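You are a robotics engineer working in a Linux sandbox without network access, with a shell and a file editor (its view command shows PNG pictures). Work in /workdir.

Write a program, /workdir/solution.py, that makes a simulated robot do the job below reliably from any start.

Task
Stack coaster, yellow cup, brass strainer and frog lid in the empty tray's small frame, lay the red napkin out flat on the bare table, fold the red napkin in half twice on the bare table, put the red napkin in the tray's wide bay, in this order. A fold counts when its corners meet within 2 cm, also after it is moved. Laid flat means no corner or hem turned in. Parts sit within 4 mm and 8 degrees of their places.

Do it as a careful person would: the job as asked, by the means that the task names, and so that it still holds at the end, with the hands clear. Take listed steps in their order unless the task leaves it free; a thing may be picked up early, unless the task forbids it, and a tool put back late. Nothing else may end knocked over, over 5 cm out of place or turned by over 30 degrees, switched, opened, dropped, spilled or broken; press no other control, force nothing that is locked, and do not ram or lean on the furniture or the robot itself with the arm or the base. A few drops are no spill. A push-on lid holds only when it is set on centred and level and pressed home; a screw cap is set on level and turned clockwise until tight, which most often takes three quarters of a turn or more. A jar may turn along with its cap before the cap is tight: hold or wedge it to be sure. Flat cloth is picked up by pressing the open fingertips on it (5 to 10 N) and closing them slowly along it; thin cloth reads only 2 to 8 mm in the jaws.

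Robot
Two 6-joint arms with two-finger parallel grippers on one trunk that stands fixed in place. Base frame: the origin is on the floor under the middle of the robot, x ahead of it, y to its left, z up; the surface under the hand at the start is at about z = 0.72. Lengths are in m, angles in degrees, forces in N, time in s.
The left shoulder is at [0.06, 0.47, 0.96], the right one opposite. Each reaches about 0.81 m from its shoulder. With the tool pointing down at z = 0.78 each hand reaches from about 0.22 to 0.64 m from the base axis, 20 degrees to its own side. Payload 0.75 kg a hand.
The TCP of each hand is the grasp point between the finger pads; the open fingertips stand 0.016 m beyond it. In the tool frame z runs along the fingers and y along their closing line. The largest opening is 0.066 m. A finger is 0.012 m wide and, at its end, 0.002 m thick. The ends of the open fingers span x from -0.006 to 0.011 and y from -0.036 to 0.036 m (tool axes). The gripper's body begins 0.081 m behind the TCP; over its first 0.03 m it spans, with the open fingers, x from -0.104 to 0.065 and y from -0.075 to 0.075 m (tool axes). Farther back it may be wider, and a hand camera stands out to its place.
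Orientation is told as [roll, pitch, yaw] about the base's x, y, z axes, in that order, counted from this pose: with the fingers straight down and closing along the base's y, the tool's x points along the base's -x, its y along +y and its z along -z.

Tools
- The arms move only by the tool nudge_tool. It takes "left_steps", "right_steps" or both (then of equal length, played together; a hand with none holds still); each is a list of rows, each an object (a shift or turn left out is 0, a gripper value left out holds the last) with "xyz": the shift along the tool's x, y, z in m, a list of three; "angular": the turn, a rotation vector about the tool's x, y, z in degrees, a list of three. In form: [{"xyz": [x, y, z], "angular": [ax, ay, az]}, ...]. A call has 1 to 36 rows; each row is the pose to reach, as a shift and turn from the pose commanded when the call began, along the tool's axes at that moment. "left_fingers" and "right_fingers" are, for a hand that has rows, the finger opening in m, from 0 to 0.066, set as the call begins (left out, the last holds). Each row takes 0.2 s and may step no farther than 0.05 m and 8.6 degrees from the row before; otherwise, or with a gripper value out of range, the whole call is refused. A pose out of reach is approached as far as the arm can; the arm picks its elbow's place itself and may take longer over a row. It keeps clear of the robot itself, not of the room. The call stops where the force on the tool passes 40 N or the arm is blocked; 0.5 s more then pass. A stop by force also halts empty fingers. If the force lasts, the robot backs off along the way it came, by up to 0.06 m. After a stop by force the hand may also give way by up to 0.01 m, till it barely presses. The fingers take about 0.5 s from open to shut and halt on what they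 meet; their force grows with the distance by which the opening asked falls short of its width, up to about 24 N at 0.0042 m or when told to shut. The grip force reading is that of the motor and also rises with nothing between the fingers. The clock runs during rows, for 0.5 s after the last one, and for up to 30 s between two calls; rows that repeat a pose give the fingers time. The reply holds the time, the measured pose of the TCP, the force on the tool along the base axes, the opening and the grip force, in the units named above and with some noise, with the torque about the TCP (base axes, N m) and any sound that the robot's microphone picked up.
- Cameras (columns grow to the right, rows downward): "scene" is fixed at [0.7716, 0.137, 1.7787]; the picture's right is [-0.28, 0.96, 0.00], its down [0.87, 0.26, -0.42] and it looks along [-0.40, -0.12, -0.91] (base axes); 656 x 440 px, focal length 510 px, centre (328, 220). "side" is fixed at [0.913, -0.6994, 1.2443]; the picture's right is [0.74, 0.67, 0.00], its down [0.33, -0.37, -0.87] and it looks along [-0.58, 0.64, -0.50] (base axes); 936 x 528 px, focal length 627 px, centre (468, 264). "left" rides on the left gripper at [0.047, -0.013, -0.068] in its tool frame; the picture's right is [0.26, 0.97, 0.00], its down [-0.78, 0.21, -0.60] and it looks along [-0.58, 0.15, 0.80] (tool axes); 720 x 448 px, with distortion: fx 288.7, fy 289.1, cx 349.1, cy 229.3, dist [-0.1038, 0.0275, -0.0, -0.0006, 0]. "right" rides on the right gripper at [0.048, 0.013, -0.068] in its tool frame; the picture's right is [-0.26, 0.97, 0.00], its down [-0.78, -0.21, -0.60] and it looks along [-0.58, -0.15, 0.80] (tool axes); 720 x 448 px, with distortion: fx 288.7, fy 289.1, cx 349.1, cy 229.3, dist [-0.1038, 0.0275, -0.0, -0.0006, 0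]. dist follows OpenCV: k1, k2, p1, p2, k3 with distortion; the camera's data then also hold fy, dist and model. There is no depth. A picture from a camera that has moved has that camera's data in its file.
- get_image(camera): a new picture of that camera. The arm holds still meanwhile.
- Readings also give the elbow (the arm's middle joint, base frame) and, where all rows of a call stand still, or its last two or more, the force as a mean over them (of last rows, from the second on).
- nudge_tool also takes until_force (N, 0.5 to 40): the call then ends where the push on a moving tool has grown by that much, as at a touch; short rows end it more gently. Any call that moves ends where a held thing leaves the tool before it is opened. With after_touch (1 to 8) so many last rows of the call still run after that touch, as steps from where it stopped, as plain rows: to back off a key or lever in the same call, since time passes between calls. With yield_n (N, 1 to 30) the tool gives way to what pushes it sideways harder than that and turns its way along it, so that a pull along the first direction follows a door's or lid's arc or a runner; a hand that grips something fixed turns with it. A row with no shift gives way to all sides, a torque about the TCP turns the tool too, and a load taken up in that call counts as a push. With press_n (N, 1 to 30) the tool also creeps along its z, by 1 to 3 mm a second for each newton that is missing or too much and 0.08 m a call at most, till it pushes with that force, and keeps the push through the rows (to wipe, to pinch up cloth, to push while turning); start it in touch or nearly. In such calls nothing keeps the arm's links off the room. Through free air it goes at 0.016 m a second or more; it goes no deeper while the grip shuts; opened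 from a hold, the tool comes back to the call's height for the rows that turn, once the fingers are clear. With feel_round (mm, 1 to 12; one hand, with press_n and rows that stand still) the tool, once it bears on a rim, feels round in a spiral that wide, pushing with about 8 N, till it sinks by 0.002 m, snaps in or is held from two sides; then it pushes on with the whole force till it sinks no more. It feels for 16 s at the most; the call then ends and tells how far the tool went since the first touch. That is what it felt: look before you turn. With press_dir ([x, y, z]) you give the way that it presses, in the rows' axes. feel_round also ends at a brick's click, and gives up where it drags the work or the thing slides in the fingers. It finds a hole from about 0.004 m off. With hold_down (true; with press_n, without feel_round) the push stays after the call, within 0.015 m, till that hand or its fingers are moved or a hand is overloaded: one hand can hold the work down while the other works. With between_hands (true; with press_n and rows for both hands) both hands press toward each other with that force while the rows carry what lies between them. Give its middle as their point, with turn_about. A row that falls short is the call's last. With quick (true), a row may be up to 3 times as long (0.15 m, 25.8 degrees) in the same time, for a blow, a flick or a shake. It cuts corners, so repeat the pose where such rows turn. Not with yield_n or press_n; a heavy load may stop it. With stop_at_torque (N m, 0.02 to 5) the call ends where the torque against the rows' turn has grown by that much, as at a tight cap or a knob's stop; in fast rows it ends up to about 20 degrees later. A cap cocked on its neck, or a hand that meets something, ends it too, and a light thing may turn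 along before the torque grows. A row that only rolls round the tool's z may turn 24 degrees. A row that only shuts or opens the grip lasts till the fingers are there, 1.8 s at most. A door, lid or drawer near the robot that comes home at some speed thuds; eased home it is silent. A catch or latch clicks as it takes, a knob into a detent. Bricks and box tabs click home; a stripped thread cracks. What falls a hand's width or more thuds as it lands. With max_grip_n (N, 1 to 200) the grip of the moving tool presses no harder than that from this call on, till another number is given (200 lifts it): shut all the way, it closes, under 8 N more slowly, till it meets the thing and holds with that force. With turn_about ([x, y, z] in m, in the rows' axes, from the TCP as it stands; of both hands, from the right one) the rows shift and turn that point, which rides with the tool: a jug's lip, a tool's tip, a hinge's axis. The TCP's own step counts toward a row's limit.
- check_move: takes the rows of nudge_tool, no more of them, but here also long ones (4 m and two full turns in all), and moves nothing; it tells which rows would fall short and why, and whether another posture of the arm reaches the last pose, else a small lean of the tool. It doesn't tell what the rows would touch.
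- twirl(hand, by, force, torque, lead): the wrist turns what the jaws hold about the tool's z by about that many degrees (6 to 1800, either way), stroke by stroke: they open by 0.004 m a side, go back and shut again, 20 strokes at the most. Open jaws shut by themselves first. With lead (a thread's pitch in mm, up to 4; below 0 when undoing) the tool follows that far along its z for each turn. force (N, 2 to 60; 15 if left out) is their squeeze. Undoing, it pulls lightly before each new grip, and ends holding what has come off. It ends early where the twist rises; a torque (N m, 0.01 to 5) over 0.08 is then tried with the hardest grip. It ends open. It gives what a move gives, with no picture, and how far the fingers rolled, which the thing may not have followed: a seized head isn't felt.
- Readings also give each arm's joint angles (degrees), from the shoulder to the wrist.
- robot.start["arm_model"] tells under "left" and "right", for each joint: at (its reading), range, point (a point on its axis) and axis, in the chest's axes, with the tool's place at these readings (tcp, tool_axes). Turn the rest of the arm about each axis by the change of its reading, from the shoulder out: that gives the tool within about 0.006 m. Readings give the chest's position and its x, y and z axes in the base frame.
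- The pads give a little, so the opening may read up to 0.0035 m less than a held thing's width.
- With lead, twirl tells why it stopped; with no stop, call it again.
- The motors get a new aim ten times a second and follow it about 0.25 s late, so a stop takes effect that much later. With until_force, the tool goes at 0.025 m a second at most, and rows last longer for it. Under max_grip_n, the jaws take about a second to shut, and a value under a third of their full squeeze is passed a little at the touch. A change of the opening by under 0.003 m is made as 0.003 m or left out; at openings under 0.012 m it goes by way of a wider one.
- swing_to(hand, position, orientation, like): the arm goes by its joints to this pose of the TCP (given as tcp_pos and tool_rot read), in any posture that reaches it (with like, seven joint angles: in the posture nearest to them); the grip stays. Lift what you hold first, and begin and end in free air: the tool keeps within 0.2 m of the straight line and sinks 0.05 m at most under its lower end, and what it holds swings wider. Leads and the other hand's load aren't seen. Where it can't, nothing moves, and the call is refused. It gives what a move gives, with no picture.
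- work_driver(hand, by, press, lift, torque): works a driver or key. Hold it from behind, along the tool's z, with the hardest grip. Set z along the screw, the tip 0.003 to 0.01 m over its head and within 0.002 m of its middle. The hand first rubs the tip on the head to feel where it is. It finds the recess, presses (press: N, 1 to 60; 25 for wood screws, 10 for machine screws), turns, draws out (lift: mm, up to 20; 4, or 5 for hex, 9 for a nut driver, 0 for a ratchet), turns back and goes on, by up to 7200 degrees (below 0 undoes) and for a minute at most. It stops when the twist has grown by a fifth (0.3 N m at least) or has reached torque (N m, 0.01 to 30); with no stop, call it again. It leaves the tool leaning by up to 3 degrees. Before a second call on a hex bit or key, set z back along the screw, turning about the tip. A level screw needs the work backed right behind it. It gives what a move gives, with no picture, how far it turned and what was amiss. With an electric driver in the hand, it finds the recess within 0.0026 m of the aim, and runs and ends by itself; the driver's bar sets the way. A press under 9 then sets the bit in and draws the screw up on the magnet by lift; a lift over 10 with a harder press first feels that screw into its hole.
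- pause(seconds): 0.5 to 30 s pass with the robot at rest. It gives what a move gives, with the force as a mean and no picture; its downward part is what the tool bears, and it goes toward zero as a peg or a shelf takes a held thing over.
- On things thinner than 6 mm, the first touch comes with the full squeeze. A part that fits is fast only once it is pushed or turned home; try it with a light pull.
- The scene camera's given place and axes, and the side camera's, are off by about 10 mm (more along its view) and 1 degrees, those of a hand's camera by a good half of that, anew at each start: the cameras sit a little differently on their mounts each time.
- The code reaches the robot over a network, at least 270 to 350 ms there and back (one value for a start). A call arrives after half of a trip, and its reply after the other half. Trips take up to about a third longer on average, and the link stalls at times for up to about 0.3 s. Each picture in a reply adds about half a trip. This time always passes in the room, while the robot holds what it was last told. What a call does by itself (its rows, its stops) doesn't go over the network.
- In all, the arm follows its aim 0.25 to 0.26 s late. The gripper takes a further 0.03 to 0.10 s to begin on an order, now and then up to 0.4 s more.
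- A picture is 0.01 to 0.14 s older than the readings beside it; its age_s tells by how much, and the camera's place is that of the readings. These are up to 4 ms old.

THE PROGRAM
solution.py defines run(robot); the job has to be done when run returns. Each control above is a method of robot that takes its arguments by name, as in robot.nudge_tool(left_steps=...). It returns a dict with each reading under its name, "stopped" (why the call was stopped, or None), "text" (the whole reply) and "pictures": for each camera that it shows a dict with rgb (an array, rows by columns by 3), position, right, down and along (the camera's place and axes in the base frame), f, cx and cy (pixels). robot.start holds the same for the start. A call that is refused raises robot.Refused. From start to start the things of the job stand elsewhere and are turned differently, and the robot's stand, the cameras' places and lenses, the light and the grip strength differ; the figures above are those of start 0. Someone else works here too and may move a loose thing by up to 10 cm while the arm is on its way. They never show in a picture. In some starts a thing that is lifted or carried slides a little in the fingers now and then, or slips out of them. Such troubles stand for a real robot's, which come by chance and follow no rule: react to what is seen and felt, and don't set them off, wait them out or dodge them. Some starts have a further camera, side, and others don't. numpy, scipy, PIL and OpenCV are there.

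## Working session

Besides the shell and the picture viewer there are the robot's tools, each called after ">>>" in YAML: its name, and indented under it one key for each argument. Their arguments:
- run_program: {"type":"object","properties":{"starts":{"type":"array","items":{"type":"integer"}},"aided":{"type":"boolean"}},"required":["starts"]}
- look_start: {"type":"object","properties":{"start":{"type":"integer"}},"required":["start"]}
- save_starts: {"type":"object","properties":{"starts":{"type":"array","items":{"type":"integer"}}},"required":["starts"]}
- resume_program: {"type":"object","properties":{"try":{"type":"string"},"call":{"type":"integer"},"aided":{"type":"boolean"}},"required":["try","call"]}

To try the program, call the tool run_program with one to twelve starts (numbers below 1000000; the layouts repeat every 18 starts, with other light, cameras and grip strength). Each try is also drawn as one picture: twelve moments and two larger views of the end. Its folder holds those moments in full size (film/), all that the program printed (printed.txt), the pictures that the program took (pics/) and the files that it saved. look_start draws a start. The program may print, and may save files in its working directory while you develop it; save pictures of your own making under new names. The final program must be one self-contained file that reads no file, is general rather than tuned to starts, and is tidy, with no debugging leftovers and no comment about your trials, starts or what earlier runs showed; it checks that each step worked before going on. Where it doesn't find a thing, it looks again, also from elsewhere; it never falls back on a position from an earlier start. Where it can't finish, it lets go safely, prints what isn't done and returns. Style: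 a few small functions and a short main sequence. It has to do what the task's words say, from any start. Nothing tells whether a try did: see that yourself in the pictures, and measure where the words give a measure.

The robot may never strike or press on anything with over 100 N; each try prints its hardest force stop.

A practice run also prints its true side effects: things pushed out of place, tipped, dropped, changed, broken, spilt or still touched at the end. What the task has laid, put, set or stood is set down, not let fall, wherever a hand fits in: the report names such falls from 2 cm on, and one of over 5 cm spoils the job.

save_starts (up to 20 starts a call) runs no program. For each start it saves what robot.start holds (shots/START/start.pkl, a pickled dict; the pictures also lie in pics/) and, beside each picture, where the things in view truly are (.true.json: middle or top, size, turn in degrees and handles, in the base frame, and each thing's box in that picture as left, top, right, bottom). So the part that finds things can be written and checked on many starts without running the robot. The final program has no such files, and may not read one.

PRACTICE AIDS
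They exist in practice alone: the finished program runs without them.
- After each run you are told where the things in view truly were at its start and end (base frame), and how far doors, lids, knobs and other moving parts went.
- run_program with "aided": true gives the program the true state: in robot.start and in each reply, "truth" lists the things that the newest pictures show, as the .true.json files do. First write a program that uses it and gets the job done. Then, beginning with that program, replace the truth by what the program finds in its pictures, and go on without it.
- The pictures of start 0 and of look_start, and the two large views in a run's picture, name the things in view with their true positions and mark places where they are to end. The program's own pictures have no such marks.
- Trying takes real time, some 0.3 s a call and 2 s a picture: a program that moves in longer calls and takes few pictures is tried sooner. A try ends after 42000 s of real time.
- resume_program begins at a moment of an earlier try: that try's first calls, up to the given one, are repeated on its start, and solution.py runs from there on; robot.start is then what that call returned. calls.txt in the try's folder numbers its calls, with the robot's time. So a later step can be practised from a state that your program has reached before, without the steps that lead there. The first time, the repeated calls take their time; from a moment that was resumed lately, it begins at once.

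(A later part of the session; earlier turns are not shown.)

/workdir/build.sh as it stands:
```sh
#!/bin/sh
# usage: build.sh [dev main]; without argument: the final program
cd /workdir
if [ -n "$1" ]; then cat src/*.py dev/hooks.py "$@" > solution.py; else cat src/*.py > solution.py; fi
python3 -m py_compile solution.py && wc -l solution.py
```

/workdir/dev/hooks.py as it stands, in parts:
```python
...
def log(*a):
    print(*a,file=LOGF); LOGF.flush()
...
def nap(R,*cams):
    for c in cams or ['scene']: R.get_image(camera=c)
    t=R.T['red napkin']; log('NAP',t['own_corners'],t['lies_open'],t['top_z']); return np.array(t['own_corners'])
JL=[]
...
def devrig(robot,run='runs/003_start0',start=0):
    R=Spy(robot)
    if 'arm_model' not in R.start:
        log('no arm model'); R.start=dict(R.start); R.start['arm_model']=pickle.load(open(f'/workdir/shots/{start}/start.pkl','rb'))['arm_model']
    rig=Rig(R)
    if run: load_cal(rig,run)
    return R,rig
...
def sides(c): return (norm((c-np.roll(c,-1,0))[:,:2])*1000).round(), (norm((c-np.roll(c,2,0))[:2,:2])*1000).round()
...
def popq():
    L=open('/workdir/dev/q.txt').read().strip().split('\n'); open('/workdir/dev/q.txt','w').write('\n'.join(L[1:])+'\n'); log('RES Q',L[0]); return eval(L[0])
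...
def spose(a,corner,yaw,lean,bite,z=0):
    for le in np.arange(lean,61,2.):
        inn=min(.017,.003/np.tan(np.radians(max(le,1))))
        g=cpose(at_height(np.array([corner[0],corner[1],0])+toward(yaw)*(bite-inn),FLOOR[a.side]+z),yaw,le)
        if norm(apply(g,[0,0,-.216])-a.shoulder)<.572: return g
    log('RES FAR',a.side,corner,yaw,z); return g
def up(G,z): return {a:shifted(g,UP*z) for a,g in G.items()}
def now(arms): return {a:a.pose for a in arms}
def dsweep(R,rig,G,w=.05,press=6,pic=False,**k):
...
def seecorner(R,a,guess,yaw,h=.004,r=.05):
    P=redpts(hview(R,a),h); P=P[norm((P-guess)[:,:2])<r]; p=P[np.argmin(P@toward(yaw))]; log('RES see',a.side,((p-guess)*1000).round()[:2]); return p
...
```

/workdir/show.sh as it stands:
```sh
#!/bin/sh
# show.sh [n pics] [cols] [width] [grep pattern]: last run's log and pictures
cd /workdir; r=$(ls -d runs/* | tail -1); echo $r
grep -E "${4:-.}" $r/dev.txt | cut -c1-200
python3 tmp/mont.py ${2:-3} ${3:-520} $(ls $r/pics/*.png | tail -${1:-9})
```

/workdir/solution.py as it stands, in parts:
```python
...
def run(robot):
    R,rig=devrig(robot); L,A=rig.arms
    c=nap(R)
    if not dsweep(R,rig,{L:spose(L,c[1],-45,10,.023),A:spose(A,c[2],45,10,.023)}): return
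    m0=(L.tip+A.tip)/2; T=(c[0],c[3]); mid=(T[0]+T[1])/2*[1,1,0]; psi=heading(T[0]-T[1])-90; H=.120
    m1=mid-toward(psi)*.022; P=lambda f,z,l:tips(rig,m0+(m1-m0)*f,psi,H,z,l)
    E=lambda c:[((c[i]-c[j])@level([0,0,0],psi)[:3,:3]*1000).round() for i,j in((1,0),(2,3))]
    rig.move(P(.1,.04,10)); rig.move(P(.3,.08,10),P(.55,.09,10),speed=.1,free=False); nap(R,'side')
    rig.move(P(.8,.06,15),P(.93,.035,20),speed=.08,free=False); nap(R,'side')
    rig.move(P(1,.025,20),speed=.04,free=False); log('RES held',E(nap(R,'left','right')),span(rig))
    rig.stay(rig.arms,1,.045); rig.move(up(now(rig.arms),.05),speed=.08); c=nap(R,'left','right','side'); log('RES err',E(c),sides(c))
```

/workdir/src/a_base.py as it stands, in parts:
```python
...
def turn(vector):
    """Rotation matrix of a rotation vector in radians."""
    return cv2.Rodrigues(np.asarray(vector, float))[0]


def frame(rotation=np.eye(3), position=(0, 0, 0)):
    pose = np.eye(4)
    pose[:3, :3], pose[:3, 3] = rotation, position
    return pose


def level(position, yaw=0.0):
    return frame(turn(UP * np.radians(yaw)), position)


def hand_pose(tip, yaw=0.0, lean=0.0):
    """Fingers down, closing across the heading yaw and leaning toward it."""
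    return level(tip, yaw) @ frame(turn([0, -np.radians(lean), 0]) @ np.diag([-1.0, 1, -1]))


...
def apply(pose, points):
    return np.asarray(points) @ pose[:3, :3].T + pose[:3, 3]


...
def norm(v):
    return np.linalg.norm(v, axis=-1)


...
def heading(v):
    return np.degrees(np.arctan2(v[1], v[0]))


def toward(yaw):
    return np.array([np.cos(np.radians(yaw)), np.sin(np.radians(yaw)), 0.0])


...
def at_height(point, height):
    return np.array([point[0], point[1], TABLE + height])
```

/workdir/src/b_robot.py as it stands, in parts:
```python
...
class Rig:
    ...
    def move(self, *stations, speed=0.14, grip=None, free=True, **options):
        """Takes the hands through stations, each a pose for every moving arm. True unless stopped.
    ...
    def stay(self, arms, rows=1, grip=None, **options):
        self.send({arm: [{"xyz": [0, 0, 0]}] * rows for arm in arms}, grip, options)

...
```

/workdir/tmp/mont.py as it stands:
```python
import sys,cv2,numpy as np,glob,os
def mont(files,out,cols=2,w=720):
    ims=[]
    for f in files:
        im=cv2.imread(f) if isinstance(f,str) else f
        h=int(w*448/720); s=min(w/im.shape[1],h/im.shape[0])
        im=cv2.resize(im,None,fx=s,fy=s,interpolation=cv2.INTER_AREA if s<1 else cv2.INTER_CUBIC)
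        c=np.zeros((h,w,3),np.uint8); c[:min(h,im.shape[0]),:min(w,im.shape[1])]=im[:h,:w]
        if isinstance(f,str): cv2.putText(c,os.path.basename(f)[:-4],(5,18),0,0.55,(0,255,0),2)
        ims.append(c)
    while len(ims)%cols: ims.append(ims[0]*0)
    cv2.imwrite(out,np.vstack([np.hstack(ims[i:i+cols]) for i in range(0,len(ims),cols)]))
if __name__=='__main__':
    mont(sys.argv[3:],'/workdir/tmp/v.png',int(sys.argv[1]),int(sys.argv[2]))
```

View /workdir/tmp/v.png

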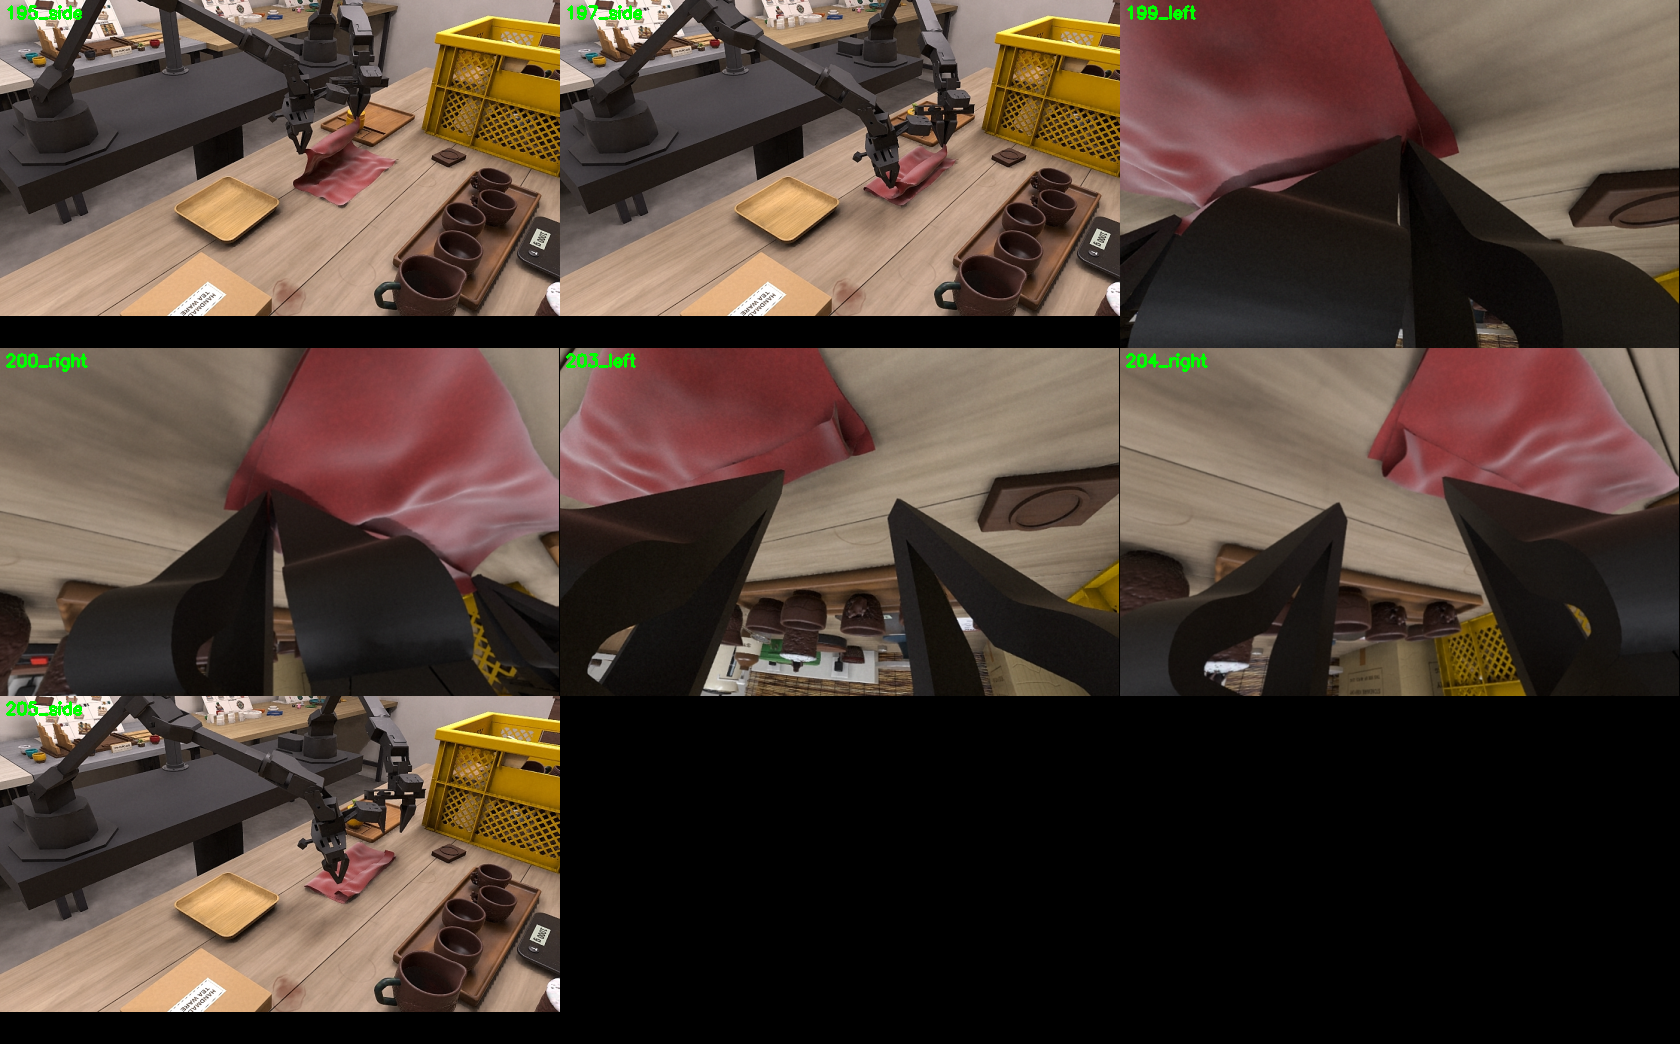

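```bash
cd /workdir
cat > dev/x4.py <<'E'
def span(rig): return norm(rig.left.tip-rig.right.tip)
def rpose(a,p,yaw,lean):
    """nearest pose in reach"""
    best=None
    for dy in (0,10,-10,20,-20,30,-30,40,-40):
        for le in np.arange(lean,50,3.):
            g=hand_pose(p,yaw+dy,le)
            if norm(apply(g,[0,0,-.216])-a.shoulder)<.57:
                cost=abs(dy)+1.2*(le-lean)
                if best is None or cost<best[0]: best=(cost,g)
                break
    if best is None: log('RES FAR',a.side,p); return g
    return best[1]
def tips(rig,mid,psi,half,z,lean,spread=45):
    return {a:rpose(a,at_height(np.array([*mid[:2],0])+s*half*toward(psi+90),z+FLOOR[a.side]),psi-s*spread,lean) for a,s in zip(rig.arms,(1,-1))}
def run(robot):
    R,rig=devrig(robot); L,A=rig.arms
    c=nap(R)
    if not dsweep(R,rig,{L:spose(L,c[1],-45,10,.023),A:spose(A,c[2],45,10,.023)}): return
    H=.121
    rig.move(tips(rig,[.32,0],0,.116,.04,10))
    psi=-40; mid=np.array([.385,.06,0]); P=lambda s,z:tips(rig,mid+toward(psi)*s,psi,H,z,10)
    mv=lambda *s,**k:(rig.move(*s,free=False,**k),log('RES span',span(rig)))
    mv(tips(rig,[.33,0],0,H,.18,10),tips(rig,[.34,.04],-20,H,.29,10),P(-.06,.28)); nap(R,'side')
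    mv(P(-.04,.225),P(.02,.20),P(.14,.085),speed=.1); c=nap(R,'side')
    T=(c[0],c[3]); mid=(T[0]+T[1])/2*[1,1,0]; psi=heading(T[0]-T[1])-90; log('RES free',T,psi,norm(T[0]-T[1]))
    E=lambda c:[((c[i]-c[j])@level([0,0,0],psi)[:3,:3]*1000).round() for i,j in((1,0),(2,3))]
    mv(P(.08,.075),P(.03,.04),speed=.08); c=nap(R,'side'); log('RES held',E(c))
    mv(P(.014,.014),speed=.04); log('RES held',E(nap(R,'left','right')))
    rig.stay(rig.arms,1,.045); rig.move(up(now(rig.arms),.05),speed=.08); c=nap(R,'left','right'); log('RES err',E(c),sides(c))
    rig.move(up(now(rig.arms),.05),{L:hand_pose([.28,.05,.88],0,20),A:hand_pose([.30,-.25,.88],60,10)}); c=nap(R,'scene','side'); log('RES',R.T['red napkin'])
E
./build.sh dev/x4.py
```

```text
425 solution.py
```

>>> resume_program:
  try: "043_start0"
  call: 149
  aided: true

```text
start 0: the program ran to its end; ended at 271 s after 24 calls; force stops 0; side effects: cup lotus was pushed out of place; dish frog was pushed out of place; cup carved was pushed out of place; picture: runs/052_start0/film.png
truly, at the start (base frame, m): wooden coaster middle [0.597, 0.286, 0.728], turned 164.0 degrees; yellow guest cup middle [0.587, 0.156, 0.745], turned 103.0 degrees; brass strainer middle [0.428, 0.124, 0.736], turned 94.0 degrees; frog lid middle [0.366, 0.035, 0.737], turned -45.0 degrees; red napkin middle [0.399, -0.296, 0.738], its own corners [[0.318, -0.228, 0.749], [0.323, -0.365, 0.748], [0.481, -0.365, 0.725], [0.466, -0.215, 0.73]], 31% lying open; bare table top [0.493, 0.04, 0.72], turned -90.0 degrees; tray's wide bay top [0.385, 0.364, 0.726], turned -90.0 degrees; guest tray middle [0.385, 0.32, 0.728], turned -90.0 degrees; bamboo dish middle [0.401, -0.297, 0.731], turned -86.0 degrees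; spare wooden slat middle [0.692, 0.385, 0.886], turned -90.0 degrees; white-rimmed tasting cup middle [0.795, 0.153, 0.754], turned -160.0 degrees
truly, at the end (base frame, m): wooden coaster middle [0.665, 0.268, 0.728], turned 167.0 degrees; yellow guest cup middle [0.387, 0.229, 0.751], turned 134.0 degrees; brass strainer middle [0.387, 0.229, 0.77], turned 136.0 degrees; frog lid middle [0.387, 0.228, 0.797], turned 10.0 degrees; red napkin middle [0.42, 0.044, 0.724], its own corners [[0.47, 0.169, 0.721], [0.47, 0.173, 0.723], [0.288, -0.013, 0.727], [0.28, -0.01, 0.721]], 51% lying open; bare table top [0.493, 0.04, 0.72], turned -90.0 degrees; tray's wide bay top [0.385, 0.364, 0.726], turned -90.0 degrees; bamboo dish middle [0.402, -0.297, 0.731], turned -86.0 degrees; guest tray middle [0.385, 0.32, 0.728], turned -90.0 degrees; box lid middle [0.62, -0.53, 0.806], turned -85.0 degrees; gift box middle [0.62, -0.53, 0.768], turned -85.0 degrees
truly, parts that move: tea scale tare button slides from 0 (shut) to 2 (open) mm: -0 at the start, -0 to -0 on the way, -0 at the end
```

```bash
cd /workdir && ./show.sh 9 3 560 'RES|NAP|rror'; tail -5 runs/052*/printed.txt; tail -1 runs/052*/calls.txt
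```

```text
runs/052_start0
NAP [[0.566, 0.159, 0.732], [0.305, 0.141, 0.721], [0.315, -0.127, 0.721], [0.581, -0.113, 0.731]] 0.95 0.734
RES sweep left [-0. -3.  1.] [-0. -4. -2.] [-3. -8. -2.] w 0.0016
RES sweep right [ 0.  4. -0.] [ 0.  4. -1.] [-1.  6. -1.] w 0.0014
RES span 0.24213579749109027
NAP [[0.449, 0.203, 0.77], [0.415, 0.202, 1.001], [0.247, 0.005, 1.006], [0.28, -0.008, 0.761]] 0.17 1.014
RES span 0.24056730897747508
NAP [[0.477, 0.176, 0.721], [0.57, 0.07, 0.801], [0.401, -0.125, 0.813], [0.281, -0.009, 0.721]] 0.71 0.821
RES free (array([0.477, 0.176, 0.721]), array([ 0.281, -0.009,  0.721])) -46.65374946115739 0.26951994360343723
RES span 0.23908892340055943
NAP [[0.477, 0.177, 0.721], [0.487, 0.156, 0.757], [0.297, -0.022, 0.768], [0.281, -0.009, 0.721]] 0.51 0.774
RES held [array([22., -7., 36.]), array([20.,  3., 47.])]
RES span 0.23816995706562727
NAP [[0.477, 0.174, 0.72], [0.477, 0.167, 0.735], [0.288, -0.011, 0.741], [0.281, -0.009, 0.721]] 0.5 0.748
RES held [array([ 5., -5., 15.]), array([ 6.,  4., 20.])]
NAP [[0.47, 0.169, 0.721], [0.47, 0.173, 0.723], [0.288, -0.013, 0.727], [0.28, -0.01, 0.721]] 0.51 0.742
RES err [array([-3.,  3.,  2.]), array([8., 4., 6.])] (array([  4., 260.,   9., 261.]), array([257., 264.]))
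NAP [[0.47, 0.169, 0.721], [0.47, 0.173, 0.723], [0.288, -0.013, 0.727], [0.28, -0.01, 0.721]] 0.51 0.742
RES {'name': 'red napkin', 'centre': [0.42, 0.044, 0.724], 'corners': [[0.557, 0.108, 0.732], [0.467, 0.179, 0.728], [0.28, -0.01, 0.721], [0.375, -0.107, 0.725]], 'top_z': 0.742, 'own_corners': [[0.4
173 270.6 s get_image
```

View /workdir/tmp/v.png

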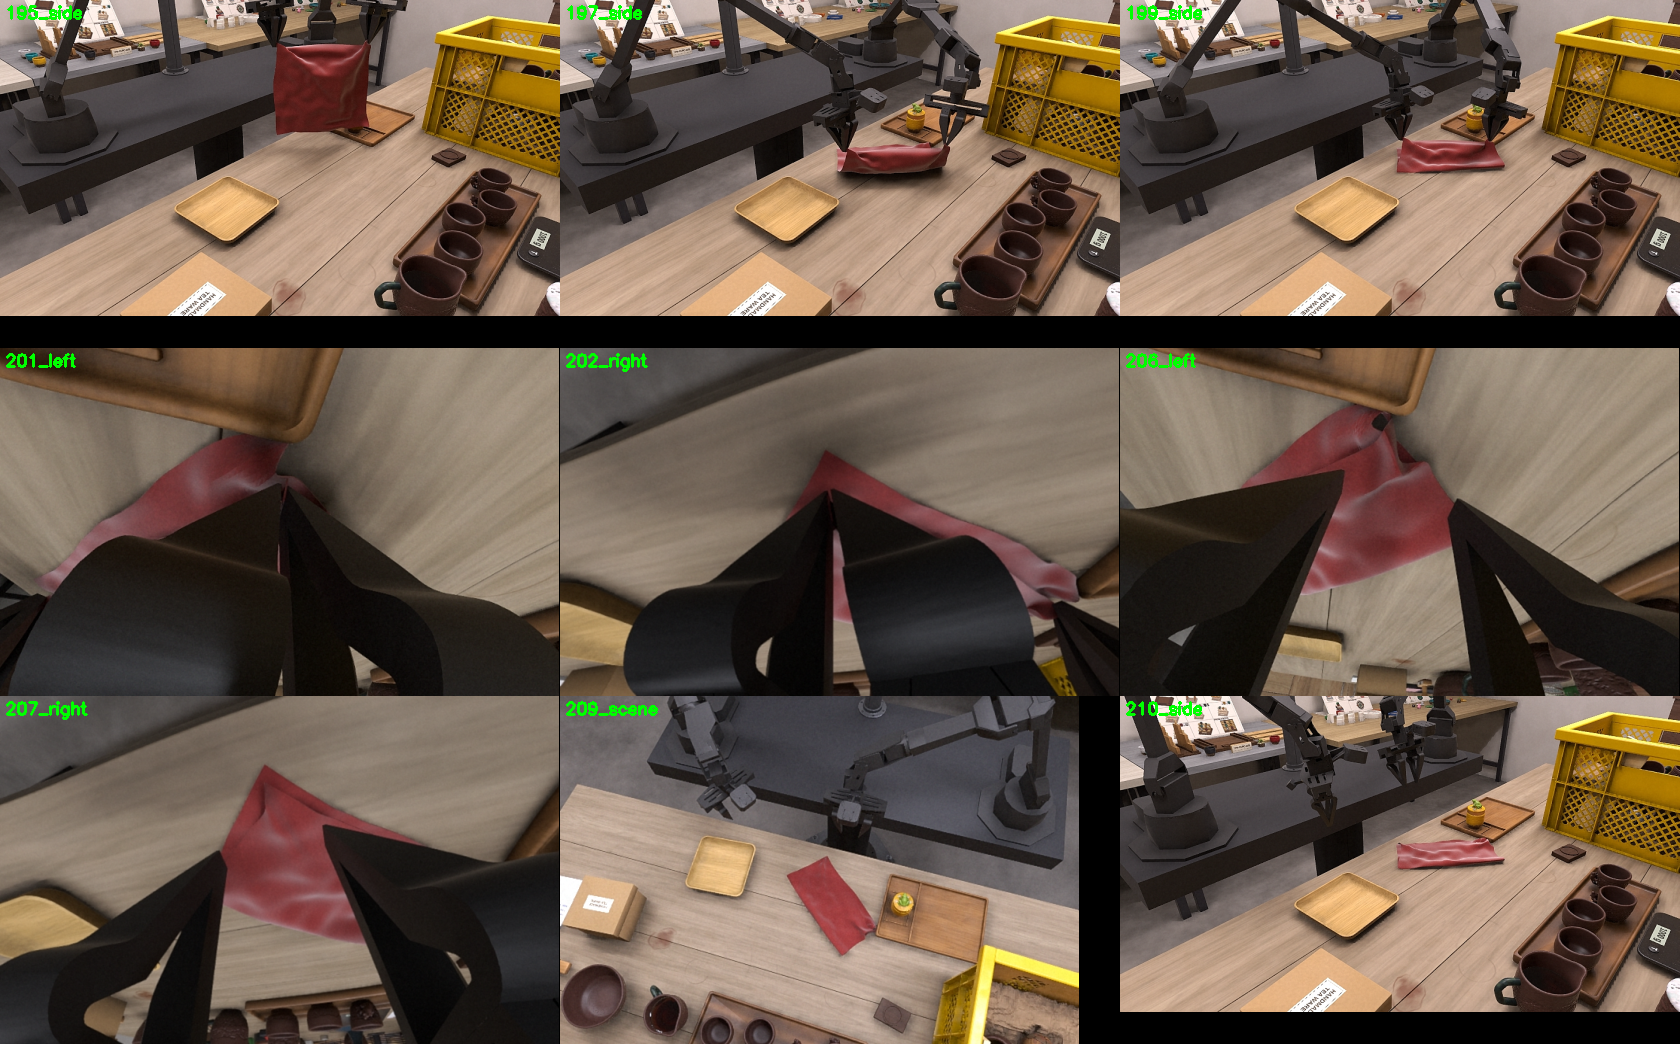

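```bash
cd /workdir
python3 - <<'E'
s=open('dev/x4.py').read()
h=open('dev/hooks.py').read()+s[:s.index('def run')]
open('dev/hooks.py','w').write(h)
E
cat > dev/x4.py <<'E'
def spread4(c): return (max(norm(a-b) for a in c for b in c)*1000).round(), ((c-c.mean(0))*1000).round().tolist()
def run(robot):
    R,rig=devrig(robot); L,A=rig.arms
    c=nap(R); D=c[3]; M=np.array([.375,-.107,.725]); psi=45
    G={L:spose(L,D,psi-45,30,.022),A:spose(A,M,psi+45,30,.022)}
    rig.move(up(G,.10),up(G,.05),grip=.064); D=seecorner(R,L,D,0); M=seecorner(R,A,M,90)
    G={L:spose(L,D,psi-45,30,.024),A:spose(A,M,psi+45,30,.024)}
    if not dsweep(R,rig,G,.064,pic=True): return
    log('RES span',span(rig)); H=span(rig)/2+.001
    rig.move(up(now(rig.arms),.04)); m=(L.tip+A.tip)/2
    mv=lambda *s,**k:(rig.move(*s,free=False,**k),log('RES span',span(rig)))
    mid=np.array([.36,0,0]); P=lambda s,z:tips(rig,mid+toward(psi)*s,psi,H,z,30)
    lift=tips(rig,m+toward(45)*.04,45,H,.18,30); psi=0
    mv(lift,tips(rig,[.34,-.01],20,H,.29,30),P(-.06,.28)); nap(R,'side')
    mv(P(-.04,.225),P(.02,.20),P(.14,.085),speed=.1); c=nap(R,'side','left','right')
    D=(c[0]+c[1])/2; log('RES free',c[0],c[1])
    psi=0; mid=D*[1,1,0]-toward(90)*(H+.012)
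    mv(P(.08,.08),P(.03,.045),speed=.08); c=nap(R,'side','left','right'); log('RES held',spread4(c))
    mv(P(.014,.02),speed=.04); log('RES held',spread4(nap(R)))
    rig.stay(rig.arms,1,.05); rig.move(up(now(rig.arms),.05),speed=.08); c=nap(R,'left','right','side'); log('RES err',spread4(c))
    rig.move(up(now(rig.arms),.05),{L:hand_pose([.28,.12,.88],-45,20),A:hand_pose([.26,-.25,.88],45,10)}); c=nap(R,'scene','side'); log('RES',R.T['red napkin'])
E
./build.sh dev/x4.py
```

```text
430 solution.py
```

>>> resume_program:
  try: "052_start0"
  call: 173
  aided: true

```text
start 0: the program ran to its end; ended at 323 s after 35 calls; force stops 0; side effects: cup lotus was pushed out of place; dish frog was pushed out of place; cup carved was pushed out of place; picture: runs/053_start0/film.png
truly, at the start (base frame, m): wooden coaster middle [0.597, 0.286, 0.728], turned 164.0 degrees; yellow guest cup middle [0.587, 0.156, 0.745], turned 103.0 degrees; brass strainer middle [0.428, 0.124, 0.736], turned 94.0 degrees; frog lid middle [0.366, 0.035, 0.737], turned -45.0 degrees; red napkin middle [0.399, -0.296, 0.738], its own corners [[0.318, -0.228, 0.749], [0.323, -0.365, 0.748], [0.481, -0.365, 0.725], [0.466, -0.215, 0.73]], 31% lying open; bare table top [0.493, 0.04, 0.72], turned -90.0 degrees; tray's wide bay top [0.385, 0.364, 0.726], turned -90.0 degrees; guest tray middle [0.385, 0.32, 0.728], turned -90.0 degrees; bamboo dish middle [0.401, -0.297, 0.731], turned -86.0 degrees; spare wooden slat middle [0.692, 0.385, 0.886], turned -90.0 degrees; white-rimmed tasting cup middle [0.795, 0.153, 0.754], turned -160.0 degrees
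truly, at the end (base frame, m): wooden coaster middle [0.665, 0.268, 0.728], turned 167.0 degrees; yellow guest cup middle [0.387, 0.229, 0.751], turned 134.0 degrees; brass strainer middle [0.387, 0.229, 0.77], turned 136.0 degrees; frog lid middle [0.387, 0.228, 0.797], turned 10.0 degrees; red napkin middle [0.394, 0.018, 0.729], its own corners [[0.305, 0.074, 0.733], [0.34, 0.077, 0.721], [0.334, 0.075, 0.739], [0.333, 0.085, 0.721]], 26% lying open; bare table top [0.493, 0.04, 0.72], turned -90.0 degrees; tray's wide bay top [0.385, 0.364, 0.726], turned -90.0 degrees; bamboo dish middle [0.402, -0.297, 0.731], turned -86.0 degrees; guest tray middle [0.385, 0.32, 0.728], turned -90.0 degrees
truly, parts that move: tea scale tare button slides from 0 (shut) to 2 (open) mm: -0 at the start, -0 to -0 on the way, -0 at the end
```

```bash
cd /workdir && ./show.sh 20 4 450 'RES|NAP|rror'; tail -5 runs/053*/printed.txt; tail -1 runs/053*/calls.txt
```

```text
runs/053_start0
NAP [[0.47, 0.169, 0.721], [0.47, 0.173, 0.723], [0.288, -0.013, 0.727], [0.28, -0.01, 0.721]] 0.51 0.742
RES see left [-4. -1.]
RES see right [2. 5.]
RES sweep left [-0. -1. -1.] [ 0. -3. -2.] [ 1. -5. -2.] w 0.0024
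RES sweep right [ 1.  2. -1.] [ 2.  2. -0.] [ 5.  3. -1.] w 0.0035
RES span 0.09498362408214785
RES span 0.09696575619177451
NAP [[0.29, 0.08, 0.749], [0.305, 0.077, 0.77], [0.286, 0.057, 1.02], [0.281, 0.062, 0.999]] 0.09 1.026
RES span 0.0944511253359729
NAP [[0.319, 0.08, 0.729], [0.357, 0.08, 0.732], [0.489, 0.056, 0.826], [0.483, 0.06, 0.805]] 0.34 0.833
RES free [0.319 0.08  0.729] [0.357 0.08  0.732]
RES span 0.09389098771004284
NAP [[0.309, 0.073, 0.735], [0.344, 0.079, 0.722], [0.357, 0.076, 0.788], [0.35, 0.079, 0.766]] 0.26 0.794
RES held (np.float64(72.0), [[-31.0, -4.0, -18.0], [4.0, 2.0, -31.0], [17.0, -1.0, 35.0], [10.0, 2.0, 13.0]])
RES span 0.09302408696312159
NAP [[0.305, 0.073, 0.734], [0.34, 0.077, 0.722], [0.343, 0.075, 0.761], [0.336, 0.078, 0.741]] 0.25 0.768
RES held (np.float64(47.0), [[-26.0, -3.0, -6.0], [9.0, 1.0, -18.0], [12.0, -1.0, 21.0], [5.0, 2.0, 1.0]])
NAP [[0.305, 0.074, 0.733], [0.34, 0.077, 0.721], [0.334, 0.075, 0.739], [0.333, 0.085, 0.721]] 0.26 0.752
RES err (np.float64(37.0), [[-23.0, -4.0, 4.0], [12.0, -1.0, -8.0], [6.0, -3.0, 10.0], [5.0, 7.0, -8.0]])
NAP [[0.305, 0.074, 0.733], [0.34, 0.077, 0.721], [0.334, 0.075, 0.739], [0.333, 0.085, 0.721]] 0.26 0.752
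RES {'name': 'red napkin', 'centre': [0.394, 0.018, 0.729], 'corners': [[0.469, 0.079, 0.735], [0.305, 0.074, 0.733], [0.327, -0.043, 0.734], [0.453, -0.054, 0.732]], 'top_z': 0.752, 'own_corners': [[
208 322.4 s get_image
```

View /workdir/tmp/v.png

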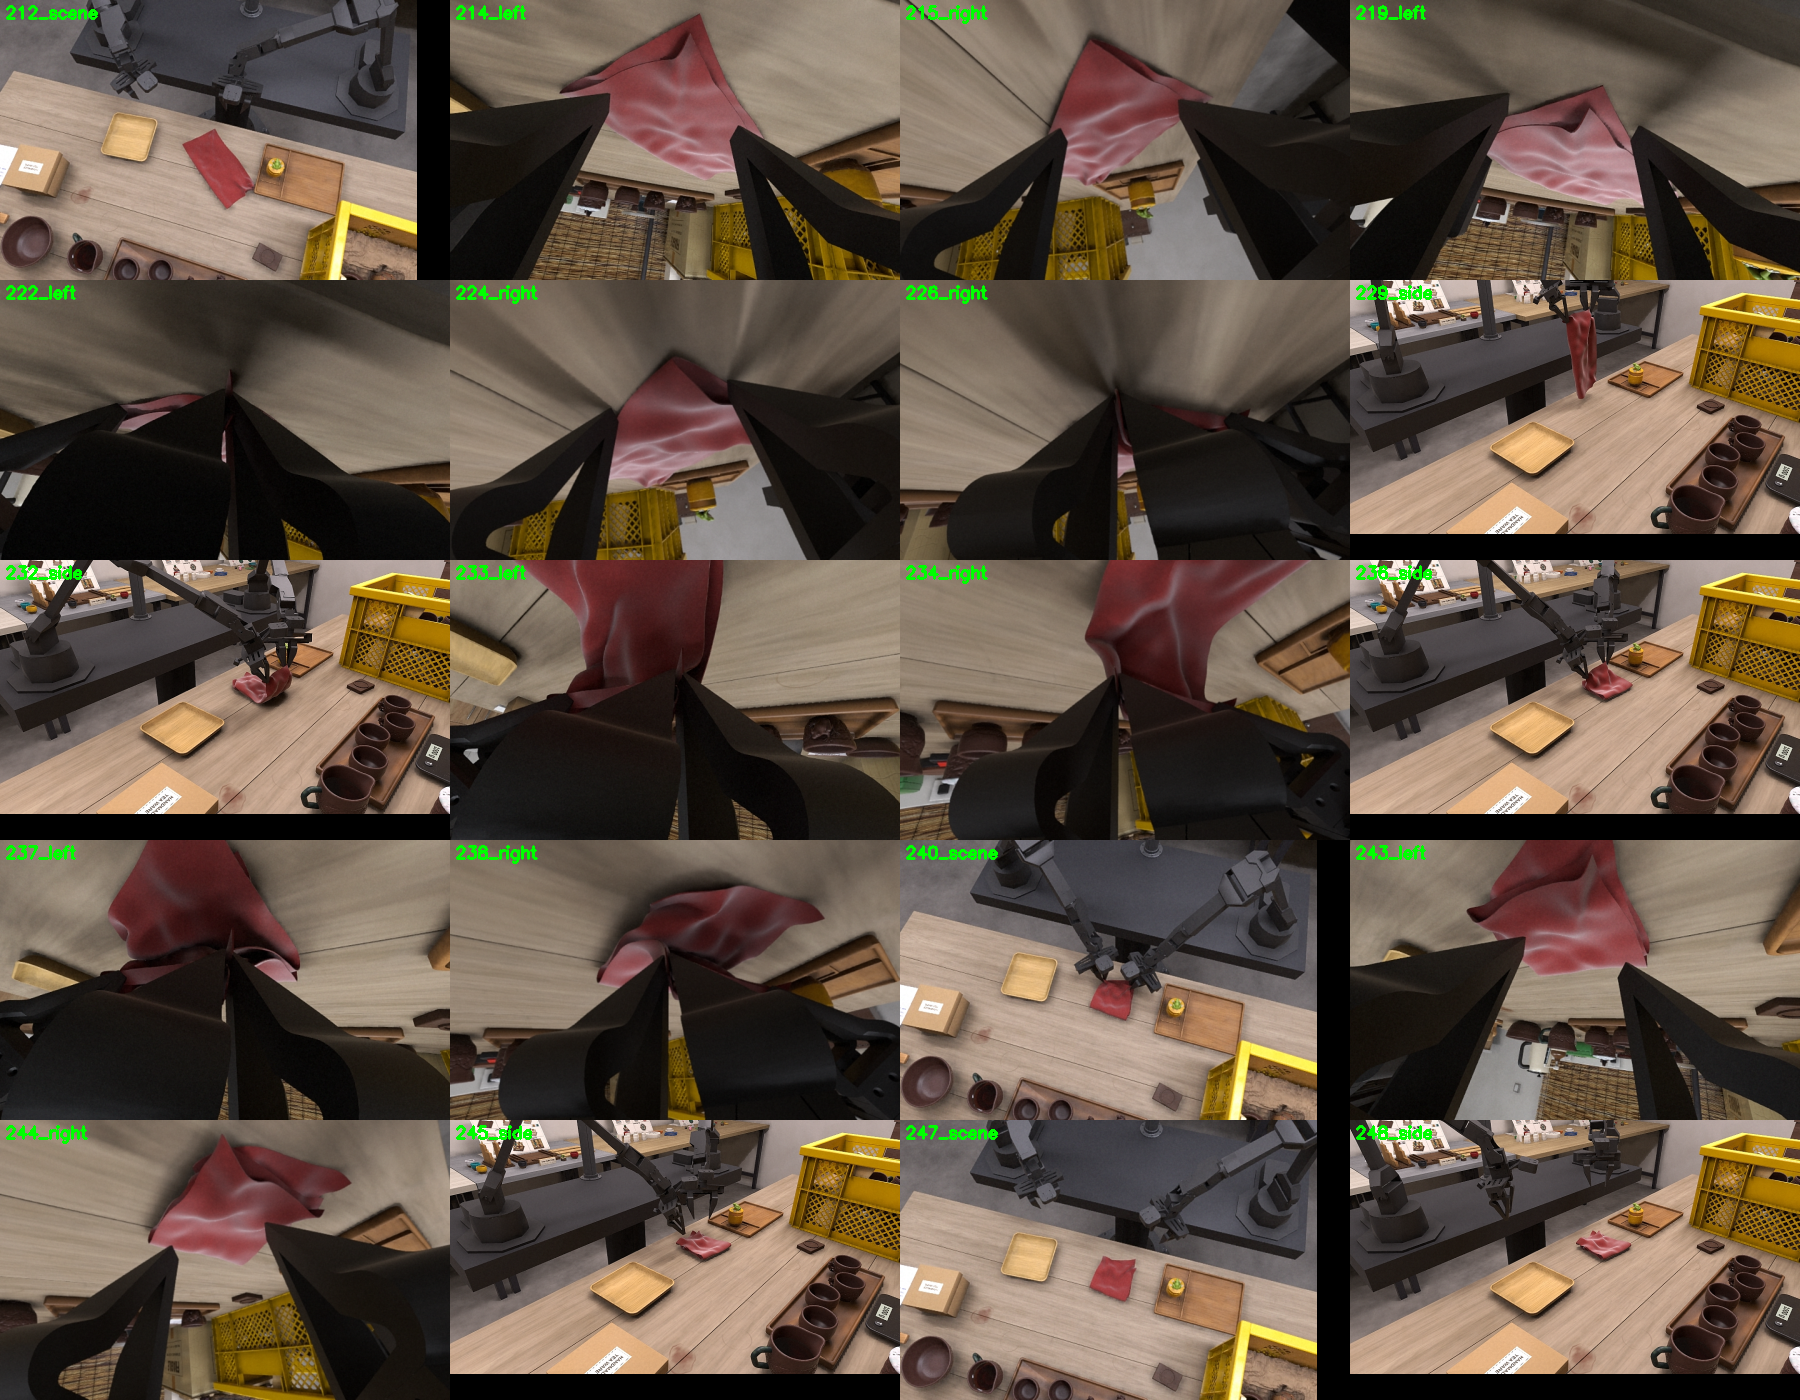

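```bash
cd /workdir
for r in 021 022 023 024 025 026 027 028; do echo == $r; grep -E "^RES|^NAP" runs/${r}_start0/dev.txt | cut -c1-200; done; sed -n '/^def run/,$p' runs/026_start0/solution.py; ls runs/025_start0/pics runs/026_start0/pics | grep png
```

```text
== 021
RES Q dict(h='l',yaw=-90,lean=30,w=40,p=(30,18),n=9,slow=7)
RES pinch left [ 1. -0.  8.] [ 2. -2. -1.] [-1. -9. -1.] w 0.0024 0.0019
NAP [[0.323, 0.127, 0.724], [0.337, -0.098, 0.768], [0.308, -0.129, 0.721], [0.341, 0.129, 0.721]] 0.45 0.768
RES 0.0019 [[-3.0, -4.0, 13.0], [-32.0, -35.0, -34.0]]
== 022
RES Q dict(h='r',yaw=45,lean=0,w=36,p=(22,22),n=9)
RES pinch right [-0. -1.  7.] [1. 2. 1.] [4. 1. 2.] w 0 0.0019
NAP [[0.314, 0.121, 0.723], [0.309, -0.114, 0.774], [0.294, -0.133, 0.721], [0.346, 0.131, 0.721]] 0.47 0.774
RES 0.0019 [[-18.0, -17.0, 10.0], [-33.0, -36.0, -43.0]]
== 023
RES Q dict(h='r',yaw=45,lean=0,w=56,p=(30,30),n=9,slow=7)
RES pinch right [ 0. -0.  8.] [1. 2. 1.] [4. 4. 1.] w 0.0089 0.0089
NAP [[0.322, 0.119, 0.725], [0.325, -0.1, 0.783], [0.289, -0.12, 0.732], [0.339, 0.123, 0.721]] 0.43 0.783
RES 0.0084 [[-9.0, -9.0, 21.0], [-45.0, -29.0, -30.0]]
== 024
RES Q dict(h='r',yaw=45,lean=0,w=36,p=(22,22),n=16)
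RES pinch right [-1. -3.  6.] [4. 5. 1.] [9. 3. 2.] w 0 0.0027
NAP [[0.323, 0.129, 0.724], [0.301, -0.116, 0.742], [0.293, -0.126, 0.721], [0.347, 0.133, 0.721]] 0.48 0.742
RES 0.0005 [[-23.0, -18.0, -18.0], [-31.0, -28.0, -39.0]]
== 025
RES Q dict(h='r',yaw=45,lean=0,w=64,p=(12,6),n=6,slow=7)
RES pinch right [ 0. -1.  7.] [1. 0. 2.] [5. 3. 3.] w 0.0024 0.0022
NAP [[0.314, 0.122, 0.723], [0.306, -0.12, 0.785], [0.3, -0.126, 0.768], [0.342, 0.126, 0.721]] 0.44 0.791
RES 0.0022 [[-9.0, -6.0, 21.0], [-15.0, -12.0, 4.0]]
== 026
RES Q dict(h='r',yaw=45,lean=20,w=64,p=(12,6),n=6)
RES pinch right [1. 1. 7.] [2. 3. 2.] [5. 4. 2.] w 0 0.003
NAP [[0.311, 0.118, 0.723], [0.306, -0.119, 0.789], [0.297, -0.129, 0.762], [0.342, 0.125, 0.721]] 0.43 0.791
RES 0.003 [[-19.0, -12.0, 20.0], [-28.0, -22.0, -7.0]]
== 027
RES Q dict(roll=0,w=40,g=12,n=6)
NAP [[0.258, 0.123, 0.721], [0.283, -0.137, 0.732], [0.543, -0.127, 0.721], [0.514, 0.145, 0.728]] 0.94 0.735
RES off 0.008585984123672912
RES pinch right [0. 1. 8.] [1. 2. 3.] [0. 5. 3.] w 0 0.0092
RES 0.0092
== 028
RES Q dict(roll=6,w=40,g=12,n=6)
NAP [[0.258, 0.123, 0.721], [0.283, -0.137, 0.732], [0.543, -0.127, 0.721], [0.514, 0.145, 0.728]] 0.94 0.735
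RES off 0.008335381333291508
RES pinch right [-1. -0.  7.] [-1.  1.  2.] [2. 2. 1.] w 0 0.0
RES 0.0
def run(robot):
    R,rig=devrig(robot); L,A=rig.arms; q=popq()
    a=L if q['h']=='l' else A; o=A if a is L else L
    rig.move({o:[hand_pose([.36,.25 if o is L else -.30,.92],0,0)],a:[hand_pose([.33,-.08 if a is A else .0,.85],q['yaw'],q['lean'])]})
    lean=q['lean']; p=np.array([.302,-.127,0])+np.array([*q['p'],0])/1000+toward(q['yaw'])*.011*np.cos(np.radians(lean))*min(1,lean/10)
    g=hand_pose(at_height(p,(.003 if a is A else -.001)+.011*np.sin(np.radians(lean))),q['yaw'],lean)
    pinch1(R,rig,a,g,q['w']/1000,q['n'],q.get('slow',0),True)
    rig.move({a:[shifted(g,UP*.06+[.01,.015,0])]},speed=.08); c=nap(R,'side'); log('RES',a.width,((c[[1,2]]-a.tip)*1000).round().tolist())
233_right.png
237_right.png
239_side.png
233_right.png
236_right.png
238_side.png
```

```bash
cd /workdir && python3 - <<'E'
import cv2,numpy as np
P='runs/053_start0/pics/'
fs=['214_left','219_left','222_left','243_left']
box=[(230,0,530,200),(230,100,530,300),(230,100,530,300),(180,0,480,200)]
ims=[cv2.resize(cv2.imread(P+f+'.png')[b[1]:b[3],b[0]:b[2]],None,fx=2.6,fy=2.6,interpolation=cv2.INTER_CUBIC) for f,b in zip(fs,box)]
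im=np.vstack([np.hstack(ims[:2]),np.hstack(ims[2:])])
cv2.imwrite('tmp/v.png',(255*(im/255.)**.6).astype(np.uint8))
E
```

```text
(no output)
```

View /workdir/tmp/v.png

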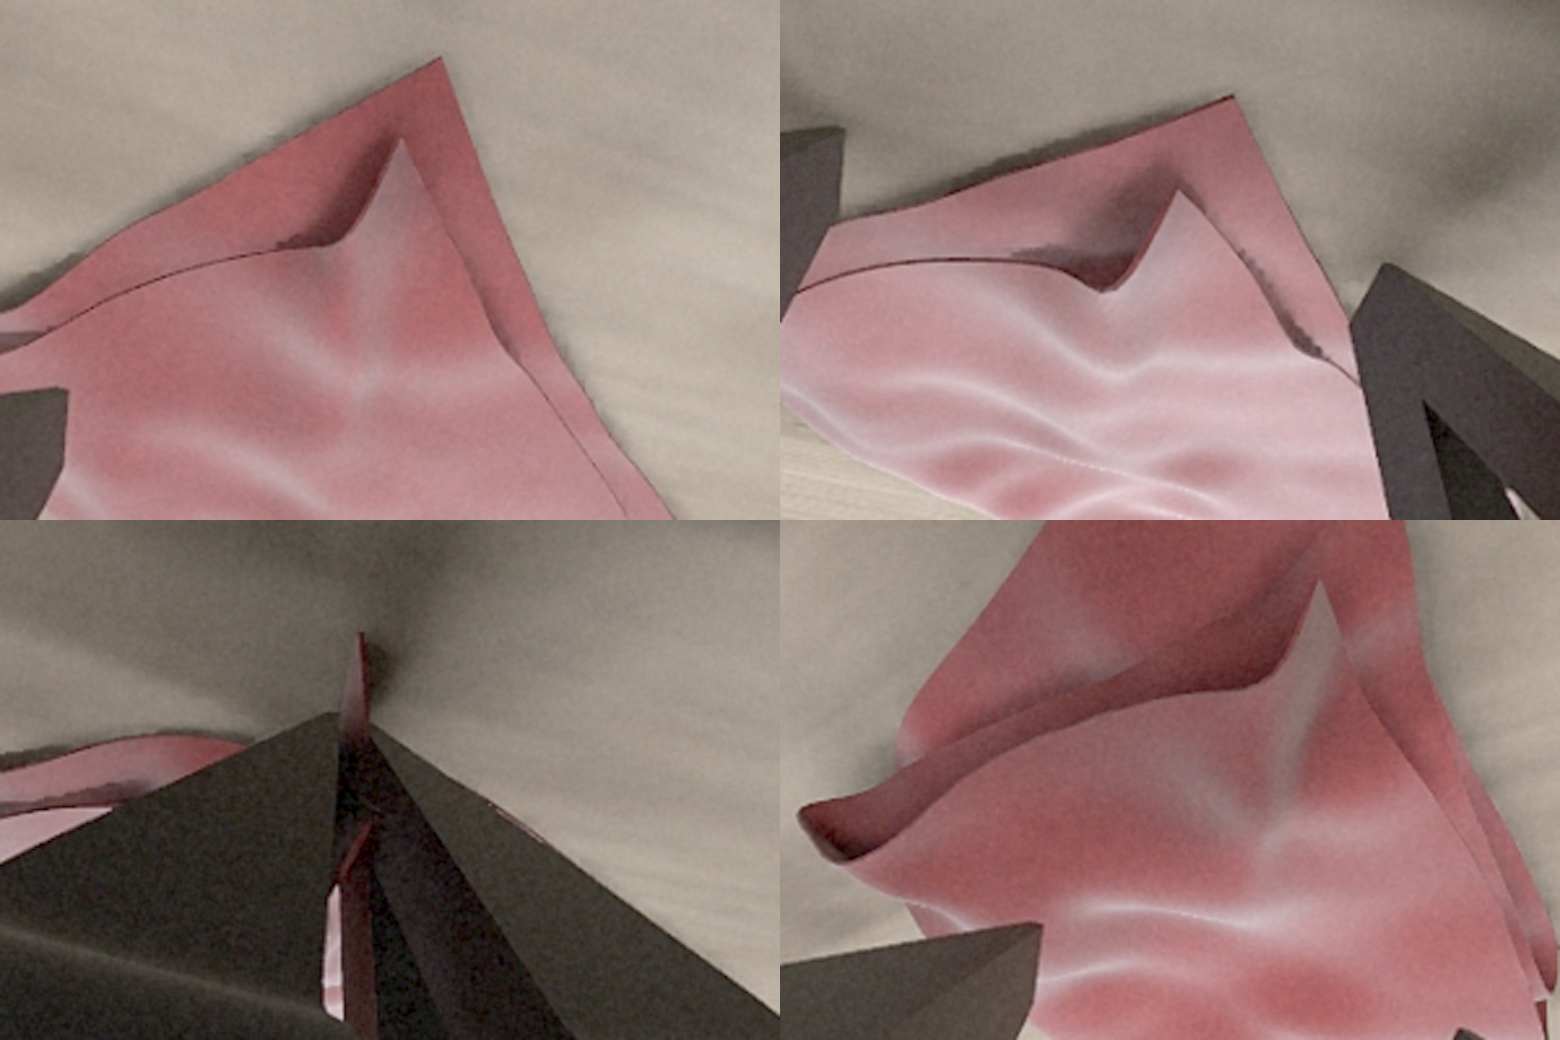

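```bash
cd /workdir
cp dev/x4.py dev/x5.py; python3 - <<'E'
s=open('dev/x4.py').read()
open('dev/hooks.py','a').write(s[:s.index('def run')]+'''def tilted(tip,yaw,to,tilt):
    """heading yaw, fingers tilted toward heading `to`"""
    return frame(turn(-toward(to+90)*np.radians(tilt))@hand_pose(tip,yaw)[:3,:3],tip)
''')
E
cat > dev/x4.py <<'E'
def run(robot):
    R,rig=devrig(robot); L,A=rig.arms; q=popq()
    c=nap(R)
    if not dsweep(R,rig,{L:spose(L,c[1],-45,10,.023),A:spose(A,c[2],45,10,.023)}): return
    m0=(L.tip+A.tip)/2; T=(c[0],c[3]); mid=(T[0]+T[1])/2*[1,1,0]; psi=heading(T[0]-T[1])-90
    m1=mid-toward(psi)*.014
    P=lambda f,z,yaw,H,tl=18:{a:tilted(at_height(m0+(m1-m0)*f+s*H*toward(psi+90),z+FLOOR[a.side]),psi-s*yaw,-s*35,tl) for a,s in zip(rig.arms,(1,-1))}
    E=lambda c:[((c[i]-c[j])@level([0,0,0],psi)[:3,:3]*1000).round() for i,j in((1,0),(2,3))]
    Y=q['yaw']
    rig.move(P(.1,.04,45,.118,10)); rig.move(P(.3,.09,70,.119),P(.55,.10,(70+Y)/2,.119),speed=.1,free=False); nap(R,'side')
    rig.move(P(.8,.06,Y,.118),P(.93,.035,Y,.118),speed=.08,free=False); nap(R,'side')
    rig.move(P(1,.022,Y,.118),speed=.04,free=False); log('RES held',E(nap(R,'left','right')),span(rig))
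    rig.stay(rig.arms,1,.045); rig.move(up(now(rig.arms),.05),speed=.08); c=nap(R,'left','right','side'); log('RES err',E(c),sides(c))
E
echo 'dict(yaw=140)' > dev/q.txt
./build.sh dev/x4.py
```

```text
426 solution.py
```

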